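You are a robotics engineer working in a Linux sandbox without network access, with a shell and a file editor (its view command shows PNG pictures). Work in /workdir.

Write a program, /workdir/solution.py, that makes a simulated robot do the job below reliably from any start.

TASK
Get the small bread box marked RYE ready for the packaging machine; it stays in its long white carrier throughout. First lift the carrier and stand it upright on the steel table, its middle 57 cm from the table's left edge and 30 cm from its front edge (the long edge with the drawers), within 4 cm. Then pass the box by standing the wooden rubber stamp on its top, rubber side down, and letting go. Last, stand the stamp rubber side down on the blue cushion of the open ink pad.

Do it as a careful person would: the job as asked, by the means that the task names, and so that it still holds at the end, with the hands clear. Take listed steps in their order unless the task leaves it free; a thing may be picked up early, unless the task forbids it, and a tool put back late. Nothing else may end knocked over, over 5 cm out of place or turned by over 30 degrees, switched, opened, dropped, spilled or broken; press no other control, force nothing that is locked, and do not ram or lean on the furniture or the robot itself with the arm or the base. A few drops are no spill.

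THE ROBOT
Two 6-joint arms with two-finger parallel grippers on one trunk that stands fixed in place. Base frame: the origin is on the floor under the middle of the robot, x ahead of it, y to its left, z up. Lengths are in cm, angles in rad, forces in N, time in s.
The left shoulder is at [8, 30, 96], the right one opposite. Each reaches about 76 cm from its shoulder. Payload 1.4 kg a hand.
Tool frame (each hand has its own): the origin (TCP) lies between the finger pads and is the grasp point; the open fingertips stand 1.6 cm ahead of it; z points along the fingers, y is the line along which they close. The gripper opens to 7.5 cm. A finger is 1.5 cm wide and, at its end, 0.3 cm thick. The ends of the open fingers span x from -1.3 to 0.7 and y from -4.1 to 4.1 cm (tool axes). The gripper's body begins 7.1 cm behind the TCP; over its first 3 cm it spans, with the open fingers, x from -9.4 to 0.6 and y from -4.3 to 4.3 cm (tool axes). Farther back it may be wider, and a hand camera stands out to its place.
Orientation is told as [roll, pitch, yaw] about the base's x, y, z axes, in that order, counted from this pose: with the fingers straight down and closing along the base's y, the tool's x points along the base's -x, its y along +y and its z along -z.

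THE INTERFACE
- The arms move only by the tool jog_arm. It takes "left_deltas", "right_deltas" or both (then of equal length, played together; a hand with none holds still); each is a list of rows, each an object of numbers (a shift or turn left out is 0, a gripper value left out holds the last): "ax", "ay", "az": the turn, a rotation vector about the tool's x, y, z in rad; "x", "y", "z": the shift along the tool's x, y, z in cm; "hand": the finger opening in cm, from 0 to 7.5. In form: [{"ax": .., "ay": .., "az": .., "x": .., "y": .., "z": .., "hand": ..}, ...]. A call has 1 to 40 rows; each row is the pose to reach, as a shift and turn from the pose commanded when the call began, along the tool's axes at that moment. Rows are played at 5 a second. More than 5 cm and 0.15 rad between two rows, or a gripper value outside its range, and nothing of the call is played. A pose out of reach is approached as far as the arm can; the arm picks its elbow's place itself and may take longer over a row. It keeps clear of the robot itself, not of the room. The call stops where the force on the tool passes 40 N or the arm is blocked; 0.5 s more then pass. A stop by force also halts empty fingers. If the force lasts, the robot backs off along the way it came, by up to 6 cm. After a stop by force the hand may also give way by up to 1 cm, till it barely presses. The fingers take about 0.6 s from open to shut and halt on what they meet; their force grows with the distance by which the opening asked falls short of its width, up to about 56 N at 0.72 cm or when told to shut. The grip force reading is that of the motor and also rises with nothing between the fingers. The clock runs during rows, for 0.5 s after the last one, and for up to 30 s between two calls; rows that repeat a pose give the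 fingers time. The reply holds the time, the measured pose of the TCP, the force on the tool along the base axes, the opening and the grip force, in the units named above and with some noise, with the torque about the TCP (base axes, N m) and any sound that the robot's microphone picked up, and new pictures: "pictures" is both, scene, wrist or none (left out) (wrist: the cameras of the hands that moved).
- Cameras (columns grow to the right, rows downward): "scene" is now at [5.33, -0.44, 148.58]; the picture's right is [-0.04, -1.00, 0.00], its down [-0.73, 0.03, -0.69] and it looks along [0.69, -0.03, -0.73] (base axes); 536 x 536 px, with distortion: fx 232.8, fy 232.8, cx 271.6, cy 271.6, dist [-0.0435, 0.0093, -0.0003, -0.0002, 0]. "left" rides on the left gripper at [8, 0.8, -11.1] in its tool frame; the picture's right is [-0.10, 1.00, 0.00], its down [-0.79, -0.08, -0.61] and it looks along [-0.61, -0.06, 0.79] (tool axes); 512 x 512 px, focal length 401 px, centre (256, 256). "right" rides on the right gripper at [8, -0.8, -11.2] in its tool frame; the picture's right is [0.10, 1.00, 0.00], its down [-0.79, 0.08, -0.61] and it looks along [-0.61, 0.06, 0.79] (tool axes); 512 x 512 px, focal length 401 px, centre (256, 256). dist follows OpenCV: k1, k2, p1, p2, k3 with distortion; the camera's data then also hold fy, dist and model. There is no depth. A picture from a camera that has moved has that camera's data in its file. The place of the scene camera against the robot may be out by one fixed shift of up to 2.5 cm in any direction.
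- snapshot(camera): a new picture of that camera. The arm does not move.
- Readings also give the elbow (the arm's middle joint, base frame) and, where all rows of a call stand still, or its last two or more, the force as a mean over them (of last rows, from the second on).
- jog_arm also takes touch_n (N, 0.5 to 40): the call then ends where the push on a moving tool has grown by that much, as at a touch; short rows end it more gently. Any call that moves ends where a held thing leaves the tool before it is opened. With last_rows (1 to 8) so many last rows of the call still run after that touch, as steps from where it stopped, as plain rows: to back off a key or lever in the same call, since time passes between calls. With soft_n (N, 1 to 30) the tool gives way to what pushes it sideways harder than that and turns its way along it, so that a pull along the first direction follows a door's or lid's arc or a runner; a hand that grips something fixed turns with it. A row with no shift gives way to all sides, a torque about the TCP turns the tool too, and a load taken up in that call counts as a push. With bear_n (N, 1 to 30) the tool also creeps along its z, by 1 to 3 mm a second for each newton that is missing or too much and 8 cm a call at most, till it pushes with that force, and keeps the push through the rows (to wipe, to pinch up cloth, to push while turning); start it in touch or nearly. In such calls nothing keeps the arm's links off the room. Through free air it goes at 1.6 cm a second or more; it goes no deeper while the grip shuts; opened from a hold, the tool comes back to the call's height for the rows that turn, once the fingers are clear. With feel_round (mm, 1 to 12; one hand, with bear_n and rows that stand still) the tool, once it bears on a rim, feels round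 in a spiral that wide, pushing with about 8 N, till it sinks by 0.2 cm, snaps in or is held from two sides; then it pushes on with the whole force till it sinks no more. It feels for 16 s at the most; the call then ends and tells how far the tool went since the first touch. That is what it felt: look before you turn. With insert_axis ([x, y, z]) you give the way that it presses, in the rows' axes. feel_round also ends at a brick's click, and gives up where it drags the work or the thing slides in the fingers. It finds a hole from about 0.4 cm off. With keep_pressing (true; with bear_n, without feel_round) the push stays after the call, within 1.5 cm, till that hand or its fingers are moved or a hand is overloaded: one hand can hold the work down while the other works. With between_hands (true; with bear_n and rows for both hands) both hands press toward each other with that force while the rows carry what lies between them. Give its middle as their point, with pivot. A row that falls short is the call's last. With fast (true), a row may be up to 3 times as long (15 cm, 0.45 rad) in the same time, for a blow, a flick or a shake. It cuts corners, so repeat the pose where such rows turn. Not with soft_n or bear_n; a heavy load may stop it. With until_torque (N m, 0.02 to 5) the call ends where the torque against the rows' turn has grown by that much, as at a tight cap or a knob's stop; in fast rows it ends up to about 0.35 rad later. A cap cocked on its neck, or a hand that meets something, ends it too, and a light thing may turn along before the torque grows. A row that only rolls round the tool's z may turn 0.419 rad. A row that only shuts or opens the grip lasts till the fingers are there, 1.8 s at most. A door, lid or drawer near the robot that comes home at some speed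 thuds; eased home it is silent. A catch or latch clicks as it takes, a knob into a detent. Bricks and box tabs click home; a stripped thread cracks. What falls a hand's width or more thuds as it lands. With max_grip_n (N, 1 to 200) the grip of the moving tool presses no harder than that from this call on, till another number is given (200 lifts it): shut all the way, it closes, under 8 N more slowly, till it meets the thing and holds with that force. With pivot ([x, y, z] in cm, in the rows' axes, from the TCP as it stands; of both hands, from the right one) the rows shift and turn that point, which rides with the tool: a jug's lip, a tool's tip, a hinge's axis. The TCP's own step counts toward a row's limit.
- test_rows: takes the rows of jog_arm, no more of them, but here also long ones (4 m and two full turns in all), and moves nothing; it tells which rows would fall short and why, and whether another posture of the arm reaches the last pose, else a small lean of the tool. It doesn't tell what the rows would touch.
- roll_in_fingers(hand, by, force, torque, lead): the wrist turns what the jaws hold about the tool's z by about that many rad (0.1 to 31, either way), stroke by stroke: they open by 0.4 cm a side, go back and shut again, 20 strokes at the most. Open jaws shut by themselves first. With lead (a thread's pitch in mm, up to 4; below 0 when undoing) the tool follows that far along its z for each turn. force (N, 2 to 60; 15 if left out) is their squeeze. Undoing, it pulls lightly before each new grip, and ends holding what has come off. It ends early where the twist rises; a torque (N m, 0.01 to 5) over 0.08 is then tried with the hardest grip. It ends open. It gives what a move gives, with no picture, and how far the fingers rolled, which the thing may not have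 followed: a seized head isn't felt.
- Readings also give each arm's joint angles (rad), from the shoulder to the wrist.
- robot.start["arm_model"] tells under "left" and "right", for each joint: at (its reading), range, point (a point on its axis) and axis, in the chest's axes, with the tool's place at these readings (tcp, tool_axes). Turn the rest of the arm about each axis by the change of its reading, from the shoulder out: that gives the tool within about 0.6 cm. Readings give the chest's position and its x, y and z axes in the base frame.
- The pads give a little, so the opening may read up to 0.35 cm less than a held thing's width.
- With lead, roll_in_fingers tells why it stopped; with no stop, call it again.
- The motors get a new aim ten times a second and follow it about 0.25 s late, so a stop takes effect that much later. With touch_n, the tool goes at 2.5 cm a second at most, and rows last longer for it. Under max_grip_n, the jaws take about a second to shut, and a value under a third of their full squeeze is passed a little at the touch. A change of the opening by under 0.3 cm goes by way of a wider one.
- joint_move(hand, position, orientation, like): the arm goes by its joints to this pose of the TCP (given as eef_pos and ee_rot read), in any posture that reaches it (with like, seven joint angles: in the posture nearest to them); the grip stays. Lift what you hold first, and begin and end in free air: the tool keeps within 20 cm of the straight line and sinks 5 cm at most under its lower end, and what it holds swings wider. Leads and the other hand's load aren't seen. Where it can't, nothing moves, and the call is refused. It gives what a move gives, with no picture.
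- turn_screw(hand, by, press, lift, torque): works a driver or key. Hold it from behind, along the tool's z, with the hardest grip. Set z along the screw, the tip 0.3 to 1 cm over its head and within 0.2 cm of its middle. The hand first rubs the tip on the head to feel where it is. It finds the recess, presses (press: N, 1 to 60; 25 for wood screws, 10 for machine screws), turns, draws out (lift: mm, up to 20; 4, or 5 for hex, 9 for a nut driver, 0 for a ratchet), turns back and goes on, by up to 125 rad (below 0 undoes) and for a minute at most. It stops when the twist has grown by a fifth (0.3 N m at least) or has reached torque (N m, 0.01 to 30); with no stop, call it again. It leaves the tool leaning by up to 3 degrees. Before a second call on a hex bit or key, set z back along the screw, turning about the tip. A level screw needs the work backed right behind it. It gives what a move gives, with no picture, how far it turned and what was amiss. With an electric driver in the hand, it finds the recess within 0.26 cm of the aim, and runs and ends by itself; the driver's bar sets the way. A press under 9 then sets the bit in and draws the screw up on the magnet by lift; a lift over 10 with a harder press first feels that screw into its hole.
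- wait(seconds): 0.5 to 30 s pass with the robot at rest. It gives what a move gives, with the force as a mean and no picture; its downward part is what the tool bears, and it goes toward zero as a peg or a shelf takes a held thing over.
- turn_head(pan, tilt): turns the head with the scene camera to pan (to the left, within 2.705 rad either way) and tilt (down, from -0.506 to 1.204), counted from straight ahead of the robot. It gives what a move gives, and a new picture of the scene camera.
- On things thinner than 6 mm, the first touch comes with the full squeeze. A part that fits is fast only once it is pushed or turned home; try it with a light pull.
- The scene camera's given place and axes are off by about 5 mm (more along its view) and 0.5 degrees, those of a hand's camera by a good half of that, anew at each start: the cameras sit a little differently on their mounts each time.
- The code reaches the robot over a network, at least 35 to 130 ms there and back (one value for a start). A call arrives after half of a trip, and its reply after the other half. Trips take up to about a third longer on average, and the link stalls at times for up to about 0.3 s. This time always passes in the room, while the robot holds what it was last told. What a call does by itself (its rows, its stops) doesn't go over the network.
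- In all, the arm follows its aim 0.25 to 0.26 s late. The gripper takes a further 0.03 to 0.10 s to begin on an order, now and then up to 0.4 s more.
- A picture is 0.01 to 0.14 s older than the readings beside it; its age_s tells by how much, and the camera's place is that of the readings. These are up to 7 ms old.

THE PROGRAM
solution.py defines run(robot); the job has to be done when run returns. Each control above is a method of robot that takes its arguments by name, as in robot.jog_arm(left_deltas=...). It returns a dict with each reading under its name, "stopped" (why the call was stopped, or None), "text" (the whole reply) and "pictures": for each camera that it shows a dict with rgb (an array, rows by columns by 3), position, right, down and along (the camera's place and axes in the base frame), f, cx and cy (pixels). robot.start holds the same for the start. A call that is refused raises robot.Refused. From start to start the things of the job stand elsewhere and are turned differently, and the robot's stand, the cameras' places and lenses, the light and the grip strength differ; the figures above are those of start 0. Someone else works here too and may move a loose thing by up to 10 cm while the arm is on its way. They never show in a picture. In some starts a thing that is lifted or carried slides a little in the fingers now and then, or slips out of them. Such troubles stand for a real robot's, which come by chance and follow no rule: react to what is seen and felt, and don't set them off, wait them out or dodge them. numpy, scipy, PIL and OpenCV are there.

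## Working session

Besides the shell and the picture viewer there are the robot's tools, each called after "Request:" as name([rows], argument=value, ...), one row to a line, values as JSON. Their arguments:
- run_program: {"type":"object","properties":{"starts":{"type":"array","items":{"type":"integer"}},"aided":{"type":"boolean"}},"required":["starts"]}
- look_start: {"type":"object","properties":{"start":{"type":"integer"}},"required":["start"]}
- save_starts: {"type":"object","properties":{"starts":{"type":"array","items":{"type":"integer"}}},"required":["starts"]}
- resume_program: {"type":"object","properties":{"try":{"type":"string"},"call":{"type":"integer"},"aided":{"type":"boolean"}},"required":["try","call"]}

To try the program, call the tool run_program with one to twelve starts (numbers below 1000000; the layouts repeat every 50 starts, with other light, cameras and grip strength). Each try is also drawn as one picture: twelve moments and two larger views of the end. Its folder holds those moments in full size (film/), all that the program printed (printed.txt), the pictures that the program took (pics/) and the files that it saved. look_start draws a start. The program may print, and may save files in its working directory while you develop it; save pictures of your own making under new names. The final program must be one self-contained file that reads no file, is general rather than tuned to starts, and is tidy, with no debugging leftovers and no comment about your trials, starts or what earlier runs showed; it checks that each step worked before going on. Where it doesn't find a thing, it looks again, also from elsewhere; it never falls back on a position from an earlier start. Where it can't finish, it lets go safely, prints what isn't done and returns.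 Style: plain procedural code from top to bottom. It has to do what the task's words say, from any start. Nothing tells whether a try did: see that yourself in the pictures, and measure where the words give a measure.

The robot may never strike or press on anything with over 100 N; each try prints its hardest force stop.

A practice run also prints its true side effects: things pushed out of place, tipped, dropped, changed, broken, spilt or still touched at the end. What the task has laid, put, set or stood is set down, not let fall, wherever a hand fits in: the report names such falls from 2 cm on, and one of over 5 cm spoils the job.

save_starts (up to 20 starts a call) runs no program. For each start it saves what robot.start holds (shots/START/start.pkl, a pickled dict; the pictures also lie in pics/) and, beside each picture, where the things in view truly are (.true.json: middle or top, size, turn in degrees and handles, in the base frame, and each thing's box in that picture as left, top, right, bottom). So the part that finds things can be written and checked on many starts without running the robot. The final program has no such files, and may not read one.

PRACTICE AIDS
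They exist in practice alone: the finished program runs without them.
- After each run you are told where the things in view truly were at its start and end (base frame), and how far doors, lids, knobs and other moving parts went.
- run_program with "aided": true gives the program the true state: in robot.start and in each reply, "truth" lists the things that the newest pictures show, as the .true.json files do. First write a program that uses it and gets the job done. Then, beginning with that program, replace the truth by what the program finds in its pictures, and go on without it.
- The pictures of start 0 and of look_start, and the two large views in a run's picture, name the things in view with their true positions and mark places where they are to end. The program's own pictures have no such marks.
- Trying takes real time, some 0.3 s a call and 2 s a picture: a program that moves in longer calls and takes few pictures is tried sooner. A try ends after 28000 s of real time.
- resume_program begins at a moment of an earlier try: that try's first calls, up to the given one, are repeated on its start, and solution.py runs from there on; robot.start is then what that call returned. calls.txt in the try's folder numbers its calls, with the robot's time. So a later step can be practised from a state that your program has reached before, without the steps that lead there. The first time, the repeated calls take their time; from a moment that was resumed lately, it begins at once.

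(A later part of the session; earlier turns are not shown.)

Request:
run_program(starts=[602,603,604,605,606,607,608,609,610,611,612,614], aided=true)

```text
start 602: the program ran to its end; ended at 199 s after 117 calls; force stops 0; side effects: none; picture: runs/040_start602/film.png
truly, at the start (base frame, cm): walled loaf carrier middle [51.0, -15.1, 92.9], turned 0.0 degrees; buffer table top [80.0, -29.0, 86.0], turned -90.0 degrees; rubber stamp middle [43.5, 13.5, 89.9], turned -169.0 degrees; small rye bread box middle [51.5, -15.0, 92.0], turned -90.0 degrees; ink pad top [62.8, 23.0, 87.4], turned 41.0 degrees; ink pad middle [60.4, 25.7, 86.8], turned 41.0 degrees; tool drawer middle [57.5, 6.0, 74.3], slid to 0.0 (shut 0.0, open 36.0); small white bread box middle [78.5, 26.0, 91.5], turned -92.0 degrees
truly, at the end (base frame, cm): walled loaf carrier middle [70.6, -14.8, 92.9], turned 0.0 degrees; buffer table top [80.0, -29.0, 86.0], turned -90.0 degrees; rubber stamp middle [62.7, 22.4, 91.3], turned -140.0 degrees; small rye bread box middle [71.1, -14.7, 92.0], turned -90.0 degrees; ink pad top [62.8, 23.0, 87.4], turned 41.0 degrees
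truly, parts that move: tool drawer slides from 0 (shut) to 360 (open) mm: 0 at the start, 0 to 0 on the way, 0 at the end; supply drawer slides from 0 (shut) to 360 (open) mm: 0 at the start, 0 to 0 on the way, 0 at the end; feed pusher slides from 0 (shut) to 1280 (open) mm: 0 at the start, 0 to 0 on the way, 0 at the end
Done.

start 603: the program ran to its end; ended at 199 s after 113 calls; force stops 0; side effects: none; picture: runs/040_start603/film.png
truly, at the start (base frame, cm): walled loaf carrier middle [44.6, -10.1, 92.9], turned 0.0 degrees; buffer table top [75.0, -24.0, 86.0], turned -90.0 degrees; rubber stamp middle [40.4, 27.9, 89.9], turned 102.0 degrees; small rye bread box middle [45.1, -10.0, 92.0], turned -90.0 degrees; ink pad top [60.2, 29.2, 87.4], turned 96.0 degrees; supply drawer middle [52.5, -59.0, 74.3], slid to 0.0 (shut 0.0, open 36.0); ink pad middle [56.6, 28.8, 86.8], turned 96.0 degrees; tool drawer middle [52.5, 11.0, 74.3], slid to 0.0 (shut 0.0, open 36.0); bread block middle [75.0, -45.0, 91.9]; small white bread box middle [72.1, 31.0, 91.5], turned -92.0 degrees; writing pad middle [75.0, -65.0, 86.4], turned -94.0 degrees
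truly, at the end (base frame, cm): walled loaf carrier middle [65.8, -10.4, 92.9], turned 0.0 degrees; buffer table top [75.0, -24.0, 86.0], turned -90.0 degrees; rubber stamp middle [60.0, 29.2, 91.3], turned 93.0 degrees; small rye bread box middle [66.3, -10.4, 92.0], turned -90.0 degrees; ink pad top [60.2, 29.2, 87.4], turned 96.0 degrees; supply drawer middle [52.5, -59.0, 74.3], slid to 0.0 (shut 0.0, open 36.0); ink pad middle [56.6, 28.8, 86.8], turned 96.0 degrees
truly, parts that move: supply drawer slides from 0 (shut) to 360 (open) mm: 0 at the start, 0 to 0 on the way, 0 at the end; tool drawer slides from 0 (shut) to 360 (open) mm: 0 at the start, 0 to 0 on the way, 0 at the end; feed pusher slides from 0 (shut) to 1280 (open) mm: 0 at the start, 0 to 0 on the way, 0 at the end
Done.

start 604: the program ran to its end; ended at 213 s after 114 calls; force stops 0; side effects: none; picture: runs/040_start604/film.png
truly, at the start (base frame, cm): walled loaf carrier middle [49.5, -4.2, 92.9], turned 0.0 degrees; buffer table top [75.0, -24.0, 86.0], turned -90.0 degrees; rubber stamp middle [40.5, 27.9, 89.9], turned 60.0 degrees; small rye bread box middle [50.0, -4.1, 92.0], turned -90.0 degrees; ink pad top [71.1, 22.8, 87.4], turned 179.0 degrees; tool drawer middle [52.5, 11.0, 74.3], slid to 0.0 (shut 0.0, open 36.0); supply drawer middle [52.5, -59.0, 74.3], slid to 0.0 (shut 0.0, open 36.0); bread block middle [75.0, -45.0, 91.9]; ink pad middle [71.0, 19.2, 86.8], turned 179.0 degrees
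truly, at the end (base frame, cm): walled loaf carrier middle [66.0, -10.0, 92.9], turned 0.0 degrees; buffer table top [75.0, -24.0, 86.0], turned -90.0 degrees; rubber stamp middle [70.9, 23.0, 91.3], turned -2.0 degrees; small rye bread box middle [66.5, -9.9, 92.0], turned -90.0 degrees; ink pad top [71.1, 22.8, 87.4], turned 179.0 degrees
truly, parts that move: tool drawer slides from 0 (shut) to 360 (open) mm: 0 at the start, 0 to 0 on the way, 0 at the end; supply drawer slides from 0 (shut) to 360 (open) mm: 0 at the start, 0 to 0 on the way, 0 at the end; feed pusher slides from 0 (shut) to 1280 (open) mm: 0 at the start, 0 to 0 on the way, 0 at the end
Done.

start 605: the program ran to its end; ended at 206 s after 112 calls; force stops 0; side effects: none; picture: runs/040_start605/film.png
truly, at the start (base frame, cm): walled loaf carrier middle [54.5, -16.2, 92.9], turned 0.0 degrees; buffer table top [80.0, -39.0, 86.0], turned -90.0 degrees; rubber stamp middle [47.2, 17.5, 89.9], turned 154.0 degrees; small rye bread box middle [55.0, -16.1, 92.0], turned -90.0 degrees; ink pad top [66.6, 11.4, 87.4], turned 72.0 degrees; ink pad middle [63.2, 12.5, 86.8], turned 72.0 degrees; tool drawer middle [57.5, -4.0, 74.3], slid to 0.0 (shut 0.0, open 36.0); small white bread box middle [82.0, 24.9, 91.5], turned -92.0 degrees
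truly, at the end (base frame, cm): walled loaf carrier middle [70.0, -24.3, 92.9], turned 0.0 degrees; buffer table top [80.0, -39.0, 86.0], turned -90.0 degrees; rubber stamp middle [67.2, 11.1, 91.3], turned -107.0 degrees; small rye bread box middle [70.5, -24.1, 92.0], turned -90.0 degrees; ink pad top [66.6, 11.4, 87.4], turned 72.0 degrees
truly, parts that move: tool drawer slides from 0 (shut) to 360 (open) mm: 0 at the start, 0 to 0 on the way, 0 at the end; supply drawer slides from 0 (shut) to 360 (open) mm: 0 at the start, 0 to 0 on the way, 0 at the end; feed pusher slides from 0 (shut) to 1280 (open) mm: 0 at the start, 0 to 0 on the way, 0 at the end
Done.

start 606: the program ran to its end; ended at 206 s after 115 calls; force stops 0; side effects: none; picture: runs/040_start606/film.png
truly, at the start (base frame, cm): walled loaf carrier middle [49.5, 1.3, 92.9], turned 0.0 degrees; buffer table top [75.0, -19.0, 86.0], turned -90.0 degrees; rubber stamp middle [40.4, 36.4, 89.9], turned 103.0 degrees; small rye bread box middle [50.0, 1.4, 92.0], turned -90.0 degrees; tool drawer middle [52.5, 16.0, 74.3], slid to 0.0 (shut 0.0, open 36.0); supply drawer middle [52.5, -54.0, 74.3], slid to 0.0 (shut 0.0, open 36.0); ink pad middle [58.9, 38.7, 86.8], turned 91.0 degrees; bread block middle [75.0, -40.0, 91.9]
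truly, at the end (base frame, cm): walled loaf carrier middle [65.8, -4.5, 92.9], turned 3.0 degrees; buffer table top [75.0, -19.0, 86.0], turned -90.0 degrees; rubber stamp middle [63.1, 38.7, 91.3], turned 90.0 degrees; small rye bread box middle [66.3, -4.4, 92.0], turned -87.0 degrees; ink pad top [62.5, 38.7, 87.4], turned 91.0 degrees; ink pad middle [58.9, 38.7, 86.8], turned 91.0 degrees; supply drawer middle [52.5, -54.0, 74.3], slid to 0.0 (shut 0.0, open 36.0)
truly, parts that move: tool drawer slides from 0 (shut) to 360 (open) mm: 0 at the start, 0 to 0 on the way, 0 at the end; supply drawer slides from 0 (shut) to 360 (open) mm: 0 at the start, 0 to 0 on the way, 0 at the end; feed pusher slides from 0 (shut) to 1280 (open) mm: 0 at the start, 0 to 0 on the way, 0 at the end
Done.

start 607: the program ran to its end; ended at 210 s after 119 calls; force stops 0; side effects: none; picture: runs/040_start607/film.png
truly, at the start (base frame, cm): walled loaf carrier middle [44.4, -15.1, 92.9], turned 0.0 degrees; buffer table top [75.0, -29.0, 86.0], turned -90.0 degrees; rubber stamp middle [40.3, 20.8, 89.9], turned -175.0 degrees; small rye bread box middle [44.9, -15.0, 92.0], turned -90.0 degrees; ink pad top [58.1, 22.2, 87.4], turned 174.0 degrees; ink pad middle [57.7, 18.6, 86.8], turned 174.0 degrees; tool drawer middle [52.5, 6.0, 74.3], slid to 0.0 (shut 0.0, open 36.0); supply drawer middle [52.5, -64.0, 74.3], slid to 0.0 (shut 0.0, open 36.0); small white bread box middle [71.9, 26.0, 91.5], turned -92.0 degrees; bread block middle [75.0, -50.0, 91.9]
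truly, at the end (base frame, cm): walled loaf carrier middle [65.8, -15.7, 92.9], turned 0.0 degrees; buffer table top [75.0, -29.0, 86.0], turned -90.0 degrees; rubber stamp middle [57.6, 22.0, 91.3], turned 172.0 degrees; small rye bread box middle [66.3, -15.5, 92.0], turned -90.0 degrees; ink pad top [58.1, 22.2, 87.4], turned 174.0 degrees; ink pad middle [57.7, 18.6, 86.8], turned 174.0 degrees
truly, parts that move: tool drawer slides from 0 (shut) to 360 (open) mm: 0 at the start, 0 to 0 on the way, 0 at the end; supply drawer slides from 0 (shut) to 360 (open) mm: 0 at the start, 0 to 0 on the way, 0 at the end; feed pusher slides from 0 (shut) to 1280 (open) mm: 0 at the start, 0 to 0 on the way, 0 at the end
Done.

start 608: the program ran to its end; ended at 200 s after 114 calls; force stops 0; side effects: none; picture: runs/040_start608/film.png
truly, at the start (base frame, cm): walled loaf carrier middle [49.5, -5.4, 92.9], turned 0.0 degrees; buffer table top [75.0, -29.0, 86.0], turned -90.0 degrees; rubber stamp middle [39.4, 24.2, 89.9], turned 49.0 degrees; small rye bread box middle [50.0, -5.3, 92.0], turned -90.0 degrees; ink pad top [56.2, 32.3, 87.4], turned -85.0 degrees; ink pad middle [59.8, 32.6, 86.8], turned -85.0 degrees; tool drawer middle [52.5, 6.0, 74.3], slid to 0.0 (shut 0.0, open 36.0); small white bread box middle [77.0, 35.7, 91.5], turned -92.0 degrees; supply drawer middle [52.5, -64.0, 74.3], slid to 0.0 (shut 0.0, open 36.0)
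truly, at the end (base frame, cm): walled loaf carrier middle [65.9, -14.6, 92.9], turned 0.0 degrees; buffer table top [75.0, -29.0, 86.0], turned -90.0 degrees; rubber stamp middle [56.9, 32.6, 91.3], turned 96.0 degrees; small rye bread box middle [66.4, -14.5, 92.0], turned -90.0 degrees; ink pad top [56.2, 32.3, 87.4], turned -85.0 degrees; ink pad middle [59.8, 32.6, 86.8], turned -85.0 degrees
truly, parts that move: tool drawer slides from 0 (shut) to 360 (open) mm: 0 at the start, 0 to 0 on the way, 0 at the end; supply drawer slides from 0 (shut) to 360 (open) mm: 0 at the start, 0 to 0 on the way, 0 at the end; feed pusher slides from 0 (shut) to 1280 (open) mm: 0 at the start, 0 to 0 on the way, 0 at the end
Done.

start 609: the program ran to its end; ended at 202 s after 115 calls; force stops 0; side effects: none; picture: runs/040_start609/film.png
truly, at the start (base frame, cm): walled loaf carrier middle [44.8, -5.1, 92.9], turned 0.0 degrees; buffer table top [75.0, -19.0, 86.0], turned -90.0 degrees; rubber stamp middle [40.9, 24.4, 89.9], turned -150.0 degrees; small rye bread box middle [45.3, -5.0, 92.0], turned -90.0 degrees; ink pad top [60.5, 26.1, 87.4], turned 97.0 degrees; supply drawer middle [52.5, -54.0, 74.3], slid to 0.0 (shut 0.0, open 36.0); ink pad middle [56.9, 25.7, 86.8], turned 97.0 degrees; tool drawer middle [52.5, 16.0, 74.3], slid to 0.0 (shut 0.0, open 36.0); bread block middle [75.0, -40.0, 91.9]; writing pad middle [75.0, -60.0, 86.4], turned -94.0 degrees; small white bread box middle [72.3, 36.0, 91.5], turned -92.0 degrees
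truly, at the end (base frame, cm): walled loaf carrier middle [66.0, -5.9, 92.9], turned -1.0 degrees; buffer table top [75.0, -19.0, 86.0], turned -90.0 degrees; rubber stamp middle [60.8, 26.2, 91.3], turned -84.0 degrees; small rye bread box middle [66.5, -5.8, 92.0], turned -91.0 degrees; ink pad top [60.5, 26.1, 87.4], turned 97.0 degrees; supply drawer middle [52.5, -54.0, 74.3], slid to 0.0 (shut 0.0, open 36.0); ink pad middle [56.9, 25.7, 86.8], turned 97.0 degrees
truly, parts that move: supply drawer slides from 0 (shut) to 360 (open) mm: 0 at the start, 0 to 0 on the way, 0 at the end; tool drawer slides from 0 (shut) to 360 (open) mm: 0 at the start, 0 to 0 on the way, 0 at the end; feed pusher slides from 0 (shut) to 1280 (open) mm: 0 at the start, 0 to 0 on the way, 0 at the end
Done.

start 610: the program ran to its end; ended at 205 s after 118 calls; force stops 0; side effects: none; picture: runs/040_start610/film.png
truly, at the start (base frame, cm): walled loaf carrier middle [49.5, 1.1, 92.9], turned 0.0 degrees; buffer table top [75.0, -24.0, 86.0], turned -90.0 degrees; rubber stamp middle [40.5, 29.9, 89.9], turned -14.0 degrees; small rye bread box middle [50.0, 1.2, 92.0], turned -90.0 degrees; ink pad top [62.7, 20.3, 87.4], turned -84.0 degrees; ink pad middle [66.3, 20.7, 86.8], turned -84.0 degrees; tool drawer middle [52.5, 11.0, 74.3], slid to 0.0 (shut 0.0, open 36.0); supply drawer middle [52.5, -59.0, 74.3], slid to 0.0 (shut 0.0, open 36.0); bread block middle [75.0, -45.0, 91.9]; small white bread box middle [77.0, 42.2, 91.5], turned -92.0 degrees
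truly, at the end (base frame, cm): walled loaf carrier middle [65.8, -10.1, 92.9], turned 0.0 degrees; buffer table top [75.0, -24.0, 86.0], turned -90.0 degrees; rubber stamp middle [62.6, 20.6, 91.3], turned -84.0 degrees; small rye bread box middle [66.3, -9.9, 92.0], turned -90.0 degrees; ink pad top [62.7, 20.3, 87.4], turned -84.0 degrees; supply drawer middle [52.5, -59.0, 74.3], slid to 0.0 (shut 0.0, open 36.0)
truly, parts that move: tool drawer slides from 0 (shut) to 360 (open) mm: 0 at the start, 0 to 0 on the way, 0 at the end; supply drawer slides from 0 (shut) to 360 (open) mm: 0 at the start, 0 to 0 on the way, 0 at the end; feed pusher slides from 0 (shut) to 1280 (open) mm: 0 at the start, 0 to 0 on the way, 0 at the end
Done.

start 611: the program ran to its end; ended at 183 s after 99 calls; force stops 0; side effects: none; picture: runs/040_start611/film.png
truly, at the start (base frame, cm): walled loaf carrier middle [41.9, -10.1, 92.9], turned 0.0 degrees; buffer table top [75.0, -24.0, 86.0], turned -90.0 degrees; rubber stamp middle [40.5, 21.2, 89.9], turned -164.0 degrees; small rye bread box middle [42.4, -10.0, 92.0], turned -90.0 degrees; ink pad top [49.8, 21.0, 87.4], turned -90.0 degrees; ink pad middle [53.4, 21.0, 86.8], turned -90.0 degrees; tool drawer middle [52.5, 11.0, 74.3], slid to 0.0 (shut 0.0, open 36.0); supply drawer middle [52.5, -59.0, 74.3], slid to 0.0 (shut 0.0, open 36.0); small white bread box middle [69.4, 31.0, 91.5], turned -92.0 degrees; bread block middle [75.0, -45.0, 91.9]; writing pad middle [75.0, -65.0, 86.4], turned -94.0 degrees
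truly, at the end (base frame, cm): walled loaf carrier middle [66.3, -10.4, 92.9], turned -5.0 degrees; buffer table top [75.0, -24.0, 86.0], turned -90.0 degrees; rubber stamp middle [49.3, 20.6, 91.3], turned -91.0 degrees; small rye bread box middle [66.8, -10.3, 92.0], turned -95.0 degrees; ink pad top [49.8, 21.0, 87.4], turned -90.0 degrees; ink pad middle [53.4, 21.0, 86.8], turned -90.0 degrees; supply drawer middle [52.5, -59.0, 74.3], slid to 0.0 (shut 0.0, open 36.0)
truly, parts that move: tool drawer slides from 0 (shut) to 360 (open) mm: 0 at the start, 0 to 0 on the way, 0 at the end; supply drawer slides from 0 (shut) to 360 (open) mm: 0 at the start, 0 to 0 on the way, 0 at the end; feed pusher slides from 0 (shut) to 1280 (open) mm: 0 at the start, 0 to 0 on the way, 0 at the end
Done.

start 612: the program ran to its end; ended at 239 s after 143 calls; force stops 0; side effects: none; picture: runs/040_start612/film.png
truly, at the start (base frame, cm): walled loaf carrier middle [49.5, 0.7, 92.9], turned 0.0 degrees; buffer table top [75.0, -24.0, 86.0], turned -90.0 degrees; rubber stamp middle [47.4, 37.5, 89.9], turned -170.0 degrees; small rye bread box middle [50.0, 0.8, 92.0], turned -90.0 degrees; ink pad top [58.8, 26.9, 87.4], turned -3.0 degrees; ink pad middle [59.0, 30.5, 86.8], turned -3.0 degrees; tool drawer middle [52.5, 11.0, 74.3], slid to 0.0 (shut 0.0, open 36.0); supply drawer middle [52.5, -59.0, 74.3], slid to 0.0 (shut 0.0, open 36.0); bread block middle [75.0, -45.0, 91.9]; small white bread box middle [77.0, 41.8, 91.5], turned -92.0 degrees
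truly, at the end (base frame, cm): walled loaf carrier middle [65.7, -9.5, 92.9], turned 0.0 degrees; buffer table top [75.0, -24.0, 86.0], turned -90.0 degrees; rubber stamp middle [59.5, 27.1, 91.3], turned 175.0 degrees; small rye bread box middle [66.2, -9.3, 92.0], turned -90.0 degrees; ink pad top [58.8, 26.9, 87.4], turned -3.0 degrees; supply drawer middle [52.5, -59.0, 74.3], slid to 0.0 (shut 0.0, open 36.0)
truly, parts that move: tool drawer slides from 0 (shut) to 360 (open) mm: 0 at the start, 0 to 0 on the way, 0 at the end; supply drawer slides from 0 (shut) to 360 (open) mm: 0 at the start, 0 to 0 on the way, 0 at the end; feed pusher slides from 0 (shut) to 1280 (open) mm: 0 at the start, 0 to 0 on the way, 0 at the end
Done.

start 614: the program ran to its end; ended at 205 s after 111 calls; force stops 0; side effects: none; picture: runs/040_start614/film.png
truly, at the start (base frame, cm): walled loaf carrier middle [54.5, -11.8, 92.9], turned 0.0 degrees; buffer table top [80.0, -29.0, 86.0], turned -90.0 degrees; rubber stamp middle [47.7, 12.4, 89.9], turned -29.0 degrees; small rye bread box middle [55.0, -11.7, 92.0], turned -90.0 degrees; ink pad top [63.7, 15.2, 87.4], turned 87.0 degrees; ink pad middle [60.1, 15.4, 86.8], turned 87.0 degrees; tool drawer middle [57.5, 6.0, 74.3], slid to 0.0 (shut 0.0, open 36.0); small white bread box middle [82.0, 29.3, 91.5], turned -92.0 degrees
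truly, at the end (base frame, cm): walled loaf carrier middle [70.9, -14.8, 92.9], turned 0.0 degrees; buffer table top [80.0, -29.0, 86.0], turned -90.0 degrees; rubber stamp middle [63.8, 15.1, 91.3], turned -94.0 degrees; small rye bread box middle [71.4, -14.7, 92.0], turned -90.0 degrees; ink pad top [63.7, 15.2, 87.4], turned 87.0 degrees
truly, parts that move: tool drawer slides from 0 (shut) to 360 (open) mm: 0 at the start, 0 to 0 on the way, 0 at the end; supply drawer slides from 0 (shut) to 360 (open) mm: 0 at the start, 0 to 0 on the way, 0 at the end; feed pusher slides from 0 (shut) to 1280 (open) mm: 0 at the start, 0 to 0 on the way, 0 at the end
Done.
```

```bash
cd /workdir/dev; grep -l "passed its limit" ../runs/0*/log.txt; for f in $(grep -l "passed its limit" ../runs/0[2-4]*/log.txt); do echo == $f; grep -B7 -A3 "passed its limit" $f | cut -c1-190; done | head -70
```

```text
../runs/021_start68/log.txt
== ../runs/021_start68/log.txt
#56 r [46.3, 25.8, 99.5] dip 22 hd 30 q 0.60 Fz -0 w 2.93 t 88
      = rubber stamp [47.2, 24.1, 94.1] y-53.0 t1
#57 snapshot ['right']
>> stamp held (<46.3 26.4 93.4 y127 t8>, 0.83)
#58 r [67.6, -11.0, 110.5] dip 23 hd 10 q 0.59 Fz -5 w 2.93 t 97
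      = rubber stamp [67.3, -11.5, 105.5] y-73.0 t3
#59 r [69.2, -10.7, 106.1] dip 27 hd 10 q 0.46 Fz 2 w 2.93 t 100
   TEXT stopped in row 12 (right hand): the force on the tool passed its limit at 40 N (the readings are from after the stop); the commanded pose is now the measured one
      = rubber stamp [67.9, -11.6, 101.6] y-73.0 t4
#60 snapshot ['right']
>> stamp held (<69.4 -10.3 99.5 y106 t9>, 0.72)
--
>> stamp held (<66.1 -11.5 105.1 y107 t4>, 0.82)
#63 snapshot ['scene']
      = rubber stamp [65.3, -12.6, 106.1] y-73.0 t4
>> target now (<71.5 -10.9 97.5 y-1 t0>, <71.6 -11.0 97.5 y-1 t0>)
#64 r [69.2, -10.9, 109.8] dip 22 hd 10 q 0.48 Fz -16 w 2.93 t 107
      = rubber stamp [68.0, -11.7, 103.3] y-73.0 t2
#65 r [69.1, -10.9, 106.2] dip 27 hd 11 q 0.50 Fz 4 w 2.93 t 107
   TEXT stopped in row 1 (right hand): the force on the tool passed its limit at 40 N (the readings are from after the stop); the commanded pose is now the measured one
      = rubber stamp [68.1, -11.7, 102.3] y-73.0 t3
>> lowered None
#66 r [69.3, -10.8, 106.6] dip 26 hd 10 q 0.49 Fz 3 w 2.93 t 108
--
#76 r [65.8, -12.1, 107.2] dip 29 hd 20 q 0.81 Fz -5 w 7.49 t 136
#77 snapshot ['right']
>> stamp near (<68.6 -10.6 100.2 y108 t6>, 0.86)
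#78 r [68.3, -10.7, 106.0] dip 29 hd 20 q 0.48 Fz -4 w 7.49 t 141
#79 snapshot ['right']
>> stamp near (<69.5 -10.4 100.6 y108 t7>, 0.83)
#80 r [68.0, -10.9, 101.3] dip 35 hd 20 q 0.49 Fz 3 w 7.49 t 143
   TEXT stopped in row 7 (right hand): the force on the tool passed its limit at 40 N (the readings are from after the stop); the commanded pose is now the measured one
#81 r [60.3, -13.6, 104.7] dip 35 hd 20 q 1.22 Fz 4 w 7.49 t 148
#82 r [56.0, -17.7, 113.7] dip 35 hd 15 q 1.04 Fz 6 w 7.49 t 157
#83 r [27.8, -48.1, 110.2] dip 33 hd -25 q 2.00 Fz 2 w 7.49 t 160
```

```bash
cd /workdir/dev; python3 final.py; cp ../solution.py ../final_041.py; grep -n "open(\|pickle\|truth\|print(\|import " ../solution.py; grep -n "#" ../solution.py | grep -v "# ------" | cut -c1-170
```

```text
1528 lines
6:import itertools
8:import cv2
9:import numpy as np
10:from scipy.optimize import least_squares
11:from scipy.spatial.transform import Rotation
1525:        print("The job was broken off:", repr(error))
1528:    print("Not done: " + "; ".join(undone) if undone else "Done.")
17:# The workplace
22:PAD_HALF = np.array([5.5, 10.8])  # with the open lid, on whichever side it lies
24:# The carrier in its own frame: origin on the table under its middle, x to its back, y to its left
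32:LIFT_HEIGHT, CARRY_HEIGHT = 6.0, 3.6  # at the outset, and where the arms are stretched
34:# The stamp in its own frame: origin in the middle of the rubber, x along the block
43:# The arms
47:STIFFNESS = (1000.0, 8000.0, 8000.0)  # wrist, elbow, shoulder in N cm per rad
51:                        [-0.63, 3.75, 1.43], [-3.18, 3.75, -2.04]])  # of an open finger, as its camera sees it
53:    (0.7, 4.1, 1.6), (-1.3, 4.1, 1.6), (0.7, 5.2, -3.0), (0.7, 6.3, -6.0),  # fingers
54:    (0.7, 6.3, -9.5), (0.7, 2.0, -7.5), (-9.4, 4.3, -7.1), (-9.4, 4.3, -11.0), (-1.0, 3.5, -17.0),  # body
55:    (4.5, 1.5, -12.0), (9.3, 2.3, -10.0), (9.0, 2.3, -13.0))])  # camera
58:# The cameras
60:EDGE_GLARE = 0.4  # by how much the bright table seems to overlap the dark floor
63:state = {}  # the robot, its last reading and the poses that its hands are commanded to
64:scene = {}  # the poses of the things, as last seen
681:        turned = abs(wrap(yaw_of(fit[0]) - yaw_of(guess))) > 12  # from low down, two yaws look alike
1085:            elif level is not None and levels[hand] is not None:  # either bolt of the pair may have been seen
1213:    # moves[hand, from, to, dip, heading at the pick, heading at the place]
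1241:        first[:, kinds == "cushion"] = np.inf  # the stamp hides a part of it, so it can't be measured
```

Request:
run_program(starts=[40,41,42,43,44,45,46,47,48,49])

```text
start 40: the program ran to its end; ended at 205 s after 114 calls; force stops 0; side effects: none; picture: runs/041_start40/film.png
truly, at the start (base frame, cm): walled loaf carrier middle [54.5, -17.5, 92.9], turned 0.0 degrees; buffer table top [80.0, -39.0, 86.0], turned -90.0 degrees; rubber stamp middle [45.6, 17.7, 89.9], turned 135.0 degrees; small rye bread box middle [55.0, -17.4, 92.0], turned -90.0 degrees; ink pad top [60.7, 23.6, 87.4], turned -73.0 degrees; ink pad middle [64.2, 24.7, 86.8], turned -73.0 degrees; tool drawer middle [57.5, -4.0, 74.3], slid to 0.0 (shut 0.0, open 36.0); small white bread box middle [82.0, 23.6, 91.5], turned -92.0 degrees
truly, at the end (base frame, cm): walled loaf carrier middle [69.7, -25.0, 92.9], turned 0.0 degrees; buffer table top [80.0, -39.0, 86.0], turned -90.0 degrees; rubber stamp middle [60.4, 24.0, 91.3], turned 107.0 degrees; small rye bread box middle [70.2, -24.9, 92.0], turned -90.0 degrees; ink pad top [60.7, 23.6, 87.4], turned -73.0 degrees
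truly, parts that move: tool drawer slides from 0 (shut) to 360 (open) mm: 0 at the start, 0 to 0 on the way, 0 at the end; supply drawer slides from 0 (shut) to 360 (open) mm: 0 at the start, 0 to 0 on the way, 0 at the end; feed pusher slides from 0 (shut) to 1280 (open) mm: 0 at the start, 0 to 0 on the way, 0 at the end
Done.

start 41: the program ran to its end; ended at 708 s after 328 calls; force stops 0; side effects: none; picture: runs/041_start41/film.png
truly, at the start (base frame, cm): walled loaf carrier middle [49.5, 1.4, 92.9], turned 0.0 degrees; buffer table top [75.0, -24.0, 86.0], turned -90.0 degrees; rubber stamp middle [48.5, 38.5, 89.9], turned -74.0 degrees; small rye bread box middle [50.0, 1.5, 92.0], turned -90.0 degrees; ink pad middle [62.3, 36.8, 86.8], turned -171.0 degrees; tool drawer middle [52.5, 11.0, 74.3], slid to 0.0 (shut 0.0, open 36.0); supply drawer middle [52.5, -59.0, 74.3], slid to 0.0 (shut 0.0, open 36.0); bread block middle [75.0, -45.0, 91.9]; small white bread box middle [77.0, 42.5, 91.5], turned -92.0 degrees
truly, at the end (base frame, cm): walled loaf carrier middle [68.4, -9.3, 92.9], turned 7.0 degrees; rubber stamp middle [62.0, 39.9, 91.3], turned -171.0 degrees; small rye bread box middle [68.8, -9.2, 92.0], turned -83.0 degrees; ink pad top [61.8, 40.4, 87.4], turned -171.0 degrees; ink pad middle [62.3, 36.8, 86.8], turned -171.0 degrees; supply drawer middle [52.5, -59.0, 74.3], slid to 0.0 (shut 0.0, open 36.0)
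truly, parts that move: tool drawer slides from 0 (shut) to 360 (open) mm: 0 at the start, 0 to 0 on the way, 0 at the end; supply drawer slides from 0 (shut) to 360 (open) mm: 0 at the start, 0 to 0 on the way, 0 at the end; feed pusher slides from 0 (shut) to 1280 (open) mm: 0 at the start, 0 to 0 on the way, 0 at the end; tunnel guard lid turns from 0 (shut) to 195 (open) degrees: -0 at the start, -0 to -0 on the way, -0 at the end
Done.

start 42: the program ran to its end; ended at 239 s after 132 calls; force stops 0; side effects: none; picture: runs/041_start42/film.png
truly, at the start (base frame, cm): walled loaf carrier middle [54.5, -18.4, 92.9], turned 0.0 degrees; buffer table top [80.0, -39.0, 86.0], turned -90.0 degrees; rubber stamp middle [48.6, 13.6, 89.9], turned -103.0 degrees; small rye bread box middle [55.0, -18.3, 92.0], turned -90.0 degrees; ink pad top [67.6, 28.2, 87.4], turned 148.0 degrees; ink pad middle [65.7, 25.1, 86.8], turned 148.0 degrees; tool drawer middle [57.5, -4.0, 74.3], slid to 0.0 (shut 0.0, open 36.0); small white bread box middle [82.0, 22.7, 91.5], turned -92.0 degrees
truly, at the end (base frame, cm): walled loaf carrier middle [70.3, -24.1, 92.9], turned 0.0 degrees; buffer table top [80.0, -39.0, 86.0], turned -90.0 degrees; rubber stamp middle [66.8, 27.9, 91.3], turned -31.0 degrees; small rye bread box middle [70.7, -24.0, 92.0], turned -90.0 degrees; ink pad top [67.6, 28.2, 87.4], turned 148.0 degrees
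truly, parts that move: tool drawer slides from 0 (shut) to 360 (open) mm: 0 at the start, 0 to 0 on the way, 0 at the end; supply drawer slides from 0 (shut) to 360 (open) mm: 0 at the start, 0 to 0 on the way, 0 at the end; feed pusher slides from 0 (shut) to 1280 (open) mm: 0 at the start, 0 to 0 on the way, 0 at the end; tunnel guard lid turns from 0 (shut) to 195 (open) degrees: -0 at the start, -0 to -0 on the way, -0 at the end
Done.

start 43: the program ran to its end; ended at 204 s after 115 calls; force stops 0; side effects: none; picture: runs/041_start43/film.png
truly, at the start (base frame, cm): walled loaf carrier middle [49.5, -0.4, 92.9], turned 0.0 degrees; buffer table top [75.0, -24.0, 86.0], turned -90.0 degrees; rubber stamp middle [45.0, 23.4, 89.9], turned 10.0 degrees; small rye bread box middle [50.0, -0.3, 92.0], turned -90.0 degrees; ink pad top [62.6, 27.7, 87.4], turned 75.0 degrees; ink pad middle [59.1, 28.7, 86.8], turned 75.0 degrees; tool drawer middle [52.5, 11.0, 74.3], slid to 0.0 (shut 0.0, open 36.0); supply drawer middle [52.5, -59.0, 74.3], slid to 0.0 (shut 0.0, open 36.0); bread block middle [75.0, -45.0, 91.9]
truly, at the end (base frame, cm): walled loaf carrier middle [66.0, -10.1, 92.9], turned 1.0 degrees; buffer table top [75.0, -24.0, 86.0], turned -90.0 degrees; rubber stamp middle [63.4, 27.3, 91.3], turned 73.0 degrees; small rye bread box middle [66.5, -9.9, 92.0], turned -89.0 degrees; ink pad top [62.6, 27.7, 87.4], turned 74.0 degrees; supply drawer middle [52.5, -59.0, 74.3], slid to 0.0 (shut 0.0, open 36.0)
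truly, parts that move: tool drawer slides from 0 (shut) to 360 (open) mm: 0 at the start, 0 to 0 on the way, 0 at the end; supply drawer slides from 0 (shut) to 360 (open) mm: 0 at the start, 0 to 0 on the way, 0 at the end; feed pusher slides from 0 (shut) to 1280 (open) mm: 0 at the start, 0 to 0 on the way, 0 at the end
Done.

start 44: the program ran to its end; ended at 243 s after 137 calls; force stops 0; side effects: none; picture: runs/041_start44/film.png
truly, at the start (base frame, cm): walled loaf carrier middle [49.5, -1.6, 92.9], turned 0.0 degrees; buffer table top [75.0, -24.0, 86.0], turned -90.0 degrees; rubber stamp middle [45.6, 33.4, 89.9], turned -43.0 degrees; small rye bread box middle [50.0, -1.5, 92.0], turned -90.0 degrees; ink pad top [62.3, 21.4, 87.4], turned -82.0 degrees; tool drawer middle [52.5, 11.0, 74.3], slid to 0.0 (shut 0.0, open 36.0); supply drawer middle [52.5, -59.0, 74.3], slid to 0.0 (shut 0.0, open 36.0); ink pad middle [65.9, 21.9, 86.8], turned -82.0 degrees; bread block middle [75.0, -45.0, 91.9]
truly, at the end (base frame, cm): walled loaf carrier middle [65.5, -10.2, 92.9], turned -3.0 degrees; buffer table top [75.0, -24.0, 86.0], turned -90.0 degrees; rubber stamp middle [62.8, 21.0, 91.3], turned -83.0 degrees; small rye bread box middle [66.0, -10.1, 92.0], turned -93.0 degrees; ink pad top [62.3, 21.4, 87.4], turned -82.0 degrees; supply drawer middle [52.5, -59.0, 74.3], slid to 0.0 (shut 0.0, open 36.0)
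truly, parts that move: tool drawer slides from 0 (shut) to 360 (open) mm: 0 at the start, 0 to 0 on the way, 0 at the end; supply drawer slides from 0 (shut) to 360 (open) mm: 0 at the start, 0 to 0 on the way, 0 at the end; feed pusher slides from 0 (shut) to 1280 (open) mm: 0 at the start, 0 to 0 on the way, 0 at the end
Done.

start 45: the program ran to its end; ended at 388 s after 226 calls; force stops 0; side effects: none; picture: runs/041_start45/film.png
truly, at the start (base frame, cm): walled loaf carrier middle [50.1, -10.1, 92.9], turned 0.0 degrees; buffer table top [80.0, -24.0, 86.0], turned -90.0 degrees; rubber stamp middle [47.3, 20.5, 89.9], turned -40.0 degrees; small rye bread box middle [50.6, -10.0, 92.0], turned -90.0 degrees; ink pad top [64.7, 27.4, 87.4], turned 107.0 degrees; ink pad middle [61.2, 26.3, 86.8], turned 107.0 degrees; tool drawer middle [57.5, 11.0, 74.3], slid to 0.0 (shut 0.0, open 36.0); small white bread box middle [77.6, 31.0, 91.5], turned -92.0 degrees; supply drawer middle [57.5, -59.0, 74.3], slid to 0.0 (shut 0.0, open 36.0)
truly, at the end (base frame, cm): walled loaf carrier middle [67.4, -10.5, 92.9], turned -12.0 degrees; buffer table top [80.0, -24.0, 86.0], turned -90.0 degrees; rubber stamp middle [64.5, 27.7, 91.3], turned -73.0 degrees; small rye bread box middle [67.9, -10.4, 92.0], turned -102.0 degrees; ink pad top [64.7, 27.4, 87.4], turned 107.0 degrees
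truly, parts that move: tool drawer slides from 0 (shut) to 360 (open) mm: 0 at the start, 0 to 0 on the way, 0 at the end; supply drawer slides from 0 (shut) to 360 (open) mm: 0 at the start, 0 to 0 on the way, 0 at the end; feed pusher slides from 0 (shut) to 1280 (open) mm: 0 at the start, 0 to 0 on the way, 0 at the end
Done.

start 46: the program ran to its end; ended at 201 s after 116 calls; force stops 0; side effects: none; picture: runs/041_start46/film.png
truly, at the start (base frame, cm): walled loaf carrier middle [54.5, -10.2, 92.9], turned 0.0 degrees; buffer table top [80.0, -29.0, 86.0], turned -90.0 degrees; rubber stamp middle [46.1, 18.9, 89.9], turned 120.0 degrees; small rye bread box middle [55.0, -10.1, 92.0], turned -90.0 degrees; ink pad top [66.2, 17.4, 87.4], turned 87.0 degrees; ink pad middle [62.6, 17.6, 86.8], turned 87.0 degrees; tool drawer middle [57.5, 6.0, 74.3], slid to 0.0 (shut 0.0, open 36.0); small white bread box middle [82.0, 30.9, 91.5], turned -92.0 degrees
truly, at the end (base frame, cm): walled loaf carrier middle [70.8, -14.5, 92.9], turned 0.0 degrees; buffer table top [80.0, -29.0, 86.0], turned -90.0 degrees; rubber stamp middle [66.3, 17.6, 91.3], turned 87.0 degrees; small rye bread box middle [71.3, -14.4, 92.0], turned -90.0 degrees; ink pad top [66.2, 17.4, 87.4], turned 87.0 degrees
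truly, parts that move: tool drawer slides from 0 (shut) to 360 (open) mm: 0 at the start, 0 to 0 on the way, 0 at the end; supply drawer slides from 0 (shut) to 360 (open) mm: 0 at the start, 0 to 0 on the way, 0 at the end; feed pusher slides from 0 (shut) to 1280 (open) mm: 0 at the start, 0 to 0 on the way, 0 at the end
Done.

start 47: the program ran to its end; ended at 232 s after 141 calls; force stops 0; side effects: none; picture: runs/041_start47/film.png
truly, at the start (base frame, cm): walled loaf carrier middle [49.5, -9.5, 92.9], turned 0.0 degrees; buffer table top [75.0, -34.0, 86.0], turned -90.0 degrees; rubber stamp middle [42.6, 29.6, 89.9], turned -41.0 degrees; small rye bread box middle [50.0, -9.4, 92.0], turned -90.0 degrees; ink pad top [60.4, 31.1, 87.4], turned 103.0 degrees; ink pad middle [56.9, 30.3, 86.8], turned 103.0 degrees; tool drawer middle [52.5, 1.0, 74.3], slid to 0.0 (shut 0.0, open 36.0); small white bread box middle [77.0, 31.6, 91.5], turned -92.0 degrees
truly, at the end (base frame, cm): walled loaf carrier middle [66.2, -19.9, 92.9], turned -1.0 degrees; buffer table top [75.0, -34.0, 86.0], turned -90.0 degrees; rubber stamp middle [60.3, 31.2, 91.3], turned -78.0 degrees; small rye bread box middle [66.7, -19.8, 92.0], turned -91.0 degrees; ink pad top [60.4, 31.1, 87.4], turned 103.0 degrees; ink pad middle [56.9, 30.3, 86.8], turned 103.0 degrees
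truly, parts that move: tool drawer slides from 0 (shut) to 360 (open) mm: 0 at the start, 0 to 0 on the way, 0 at the end; supply drawer slides from 0 (shut) to 360 (open) mm: 0 at the start, 0 to 0 on the way, 0 at the end; feed pusher slides from 0 (shut) to 1280 (open) mm: 0 at the start, 0 to 0 on the way, 0 at the end; tunnel guard lid turns from 0 (shut) to 195 (open) degrees: -0 at the start, -0 to -0 on the way, -0 at the end
Done.

start 48: the program ran to its end; ended at 260 s after 149 calls; force stops 0; side effects: none; picture: runs/041_start48/film.png
truly, at the start (base frame, cm): walled loaf carrier middle [49.5, 6.2, 92.9], turned 0.0 degrees; buffer table top [75.0, -19.0, 86.0], turned -90.0 degrees; rubber stamp middle [45.5, 37.8, 89.9], turned 170.0 degrees; small rye bread box middle [50.0, 6.3, 92.0], turned -90.0 degrees; ink pad middle [57.1, 40.6, 86.8], turned -167.0 degrees; tool drawer middle [52.5, 16.0, 74.3], slid to 0.0 (shut 0.0, open 36.0); supply drawer middle [52.5, -54.0, 74.3], slid to 0.0 (shut 0.0, open 36.0); bread block middle [75.0, -40.0, 91.9]
truly, at the end (base frame, cm): walled loaf carrier middle [65.8, -4.8, 92.9], turned 0.0 degrees; buffer table top [75.0, -19.0, 86.0], turned -90.0 degrees; rubber stamp middle [56.0, 44.3, 91.3], turned -167.0 degrees; small rye bread box middle [66.3, -4.6, 92.0], turned -90.0 degrees; ink pad top [56.3, 44.1, 87.4], turned -167.0 degrees; ink pad middle [57.1, 40.6, 86.8], turned -167.0 degrees; supply drawer middle [52.5, -54.0, 74.3], slid to 0.0 (shut 0.0, open 36.0)
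truly, parts that move: tool drawer slides from 0 (shut) to 360 (open) mm: 0 at the start, 0 to 0 on the way, 0 at the end; supply drawer slides from 0 (shut) to 360 (open) mm: 0 at the start, 0 to 0 on the way, 0 at the end; feed pusher slides from 0 (shut) to 1280 (open) mm: 0 at the start, 0 to 0 on the way, 0 at the end
Done.

start 49: the program ran to its end; ended at 167 s after 94 calls; force stops 0; side effects: none; picture: runs/041_start49/film.png
truly, at the start (base frame, cm): walled loaf carrier middle [49.5, -13.9, 92.9], turned 0.0 degrees; buffer table top [75.0, -34.0, 86.0], turned -90.0 degrees; rubber stamp middle [39.4, 18.2, 89.9], turned 58.0 degrees; small rye bread box middle [50.0, -13.8, 92.0], turned -90.0 degrees; ink pad top [56.2, 17.3, 87.4], turned -66.0 degrees; ink pad middle [59.5, 18.8, 86.8], turned -66.0 degrees; tool drawer middle [52.5, 1.0, 74.3], slid to 0.0 (shut 0.0, open 36.0); small white bread box middle [77.0, 27.2, 91.5], turned -92.0 degrees
truly, at the end (base frame, cm): walled loaf carrier middle [66.2, -20.4, 92.9], turned -1.0 degrees; buffer table top [75.0, -34.0, 86.0], turned -90.0 degrees; rubber stamp middle [56.7, 17.1, 91.3], turned 112.0 degrees; small rye bread box middle [66.7, -20.3, 92.0], turned -91.0 degrees; ink pad top [56.2, 17.3, 87.4], turned -66.0 degrees
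truly, parts that move: tool drawer slides from 0 (shut) to 360 (open) mm: 0 at the start, 0 to 0 on the way, 0 at the end; supply drawer slides from 0 (shut) to 360 (open) mm: 0 at the start, 0 to 0 on the way, 0 at the end; feed pusher slides from 0 (shut) to 1280 (open) mm: 0 at the start, 0 to 0 on the way, 0 at the end
Done.
```

View /workdir/runs/041_start41/film.png

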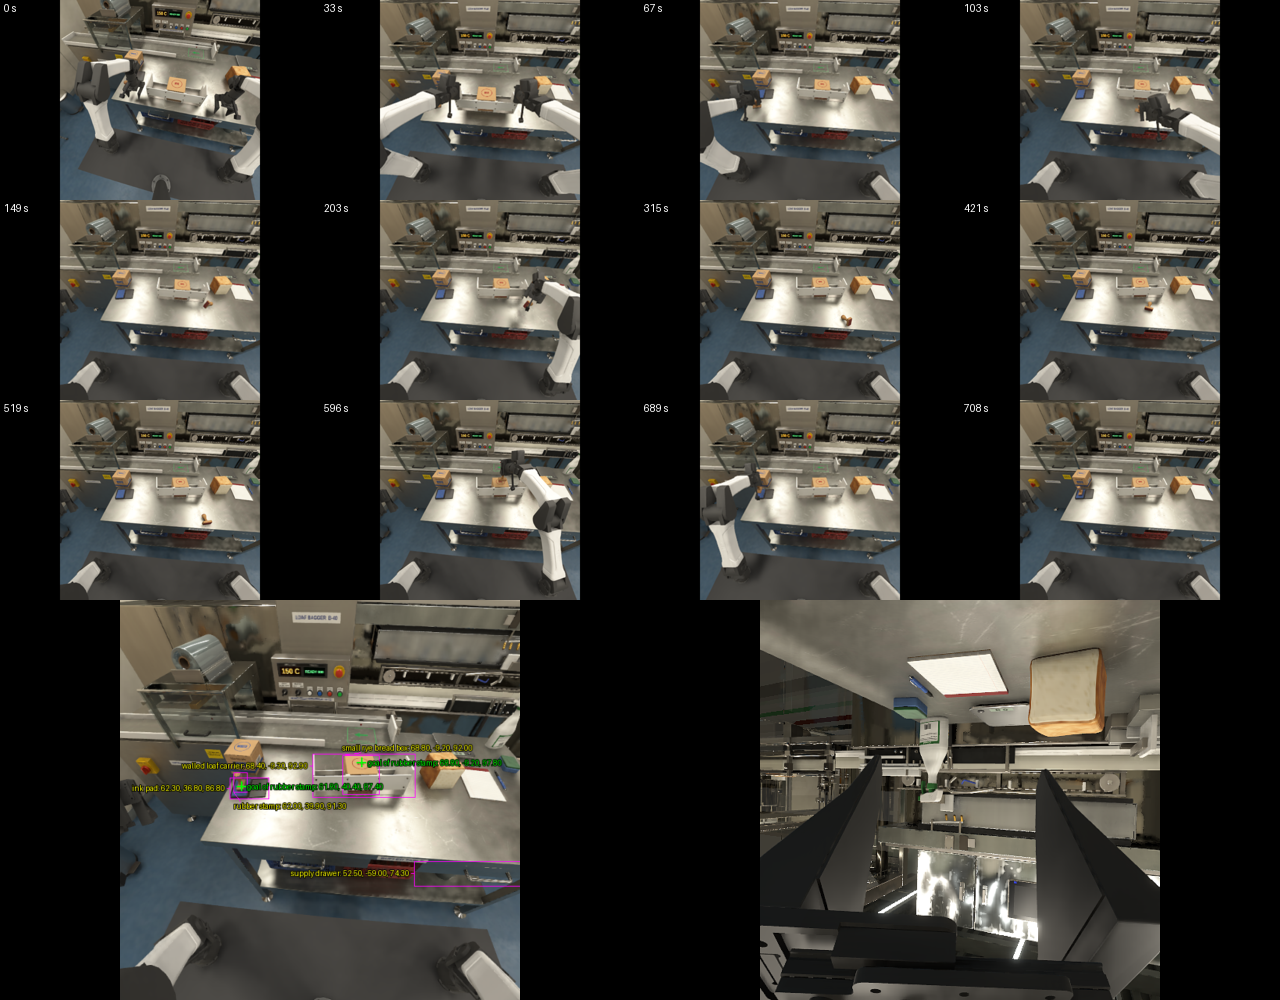

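```bash
cd /workdir/runs; ls 041_start41 041_start41/film; for s in 41 45; do echo == $s; awk '{printf "%s:%s ", $1, substr($4,1,2)}' 041_start$s/calls.txt | sed 's/[0-9]*:jo /j/g; s/[0-9]*:sn /s/g' | fold -w 200; echo; ls 041_start$s/pics | grep png | sed 's/_scene.png/S/; s/_left.png/l/; s/_right.png/r/' | tr '\n' ' '; echo; done; cat 041_start41/pics/007_scene.json | head -c 600
```

```text
041_start41:
calls.txt
film
film.png
pics
printed.txt
solution.py

041_start41/film:
00_0s.png
01_33s.png
02_67s.png
03_103s.png
04_149s.png
05_203s.png
06_315s.png
07_421s.png
08_519s.png
09_596s.png
10_689s.png
11_708s.png
== 41
jjjjj6:tu jsssjjjssjssjssjssjssjssjssjssjjjjj42:tu jsjsjsjjsjsjjjjjjjjjsjjsjsjsjsjjsjjjjjj82:tu jsjsj88:tu jsjsjjj96:tu jsjsjjjjsjjjj110:tu jsjsjjjjsjjjjj125:tu jsjsjsjjjjjsjsjjjjjjjjj149:tu jsjsj155:
tu jsjsjsjjjjjsjsjjjjjjjjsjsjsjsjsjjsjjjjjj196:tu jsjsj202:tu jsjsjsjjjjjsjsjjjjjjjjj226:tu jsjsj232:tu jsjsjsjjjjjsjsjjjjjjjjsjsjsjsjsjjsjssjjjjjjjsj279:tu jsjsjsjjsjsjjjjjjjjsjjsjsjsjjjsjjsjssjjjjjj
jjjsj328:tu 
000l 000r 000S 007S 010S 011l 012r 017l 018r 020l 021r 024l 025r 027l 028r 030l 031r 033l 034r 037l 038r 040l 041r 049S 052l 054l 057l 060l 064l 076l 080r 083r 085r 088r 091r 100S 103r 105r 108S 111r 114r 119S 121r 124r 129r 135S 137r 140r 145r 152S 154r 157r 159r 165r 168r 178S 180r 182r 185S 187r 190r 192r 198r 200r 210r 212r 214r 217r 219r 222r 229S 231r 233r 236S 238r 240r 242r 249r 251r 261S 263r 265r 267S 269r 271r 273r 280r 282r 291r 294r 296r 298r 300r 303r 305r 306S 314r 316S 318r 320r 322r 325r 327r 337r 340l 342l 344l 348l 351l 354l 355S 365l 367S 
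== 45
jjjjj6:tu jsssjjjjssjssjsjjjjjjj29:tu jsssjjjjssjssjsjjjjjjj52:tu jsssjjjjssjssjsjjjjjjj75:tu jsssjjjjj85:tu jsssjjjjj95:tu jsssjjjjj105:tu jsssjjjjj115:tu jsssjjjjjssjssjssjssjssjssjssjssjjjjjjj155:t
u jsjsjsjsjjsjssjjjjjjjsj179:tu jsjsjsjjsjsjjjjjjjjsjjsjsjsjsjjsjssjjjjjjjjjsj226:tu 
000l 000r 000S 007S 010S 011l 012r 018l 019r 022l 023r 025l 035S 038S 039l 040r 046l 047r 050l 051r 053l 063S 066S 067l 068r 074l 075r 078l 079r 081l 091S 094S 095l 096r 103S 106S 107l 108r 115S 117S 118l 119r 126S 128S 129l 130r 137S 139S 140l 141r 148l 149r 151l 152r 154l 155r 157l 158r 160l 161r 163l 164r 166l 167r 170l 171r 180S 182r 184r 187r 189r 192r 195r 196S 204r 207S 209r 211r 214r 217r 219r 229r 232l 235l 237l 239l 242l 244l 245S 255l 257S 
{"position": [4.92, 0.77, 148.04], "right": [0.0805, -0.9968, 0.0], "down": [-0.7621, -0.0615, -0.6445], "along": [0.6425, 0.0519, -0.7646], "f": 266.6, "cx": 271.6, "cy": 271.6, "fy": 266.7, "dist": [-0.0435, 0.0093, -0.0003, -0.0002, 0], "model": "radial", "age_s": 0.102}
```

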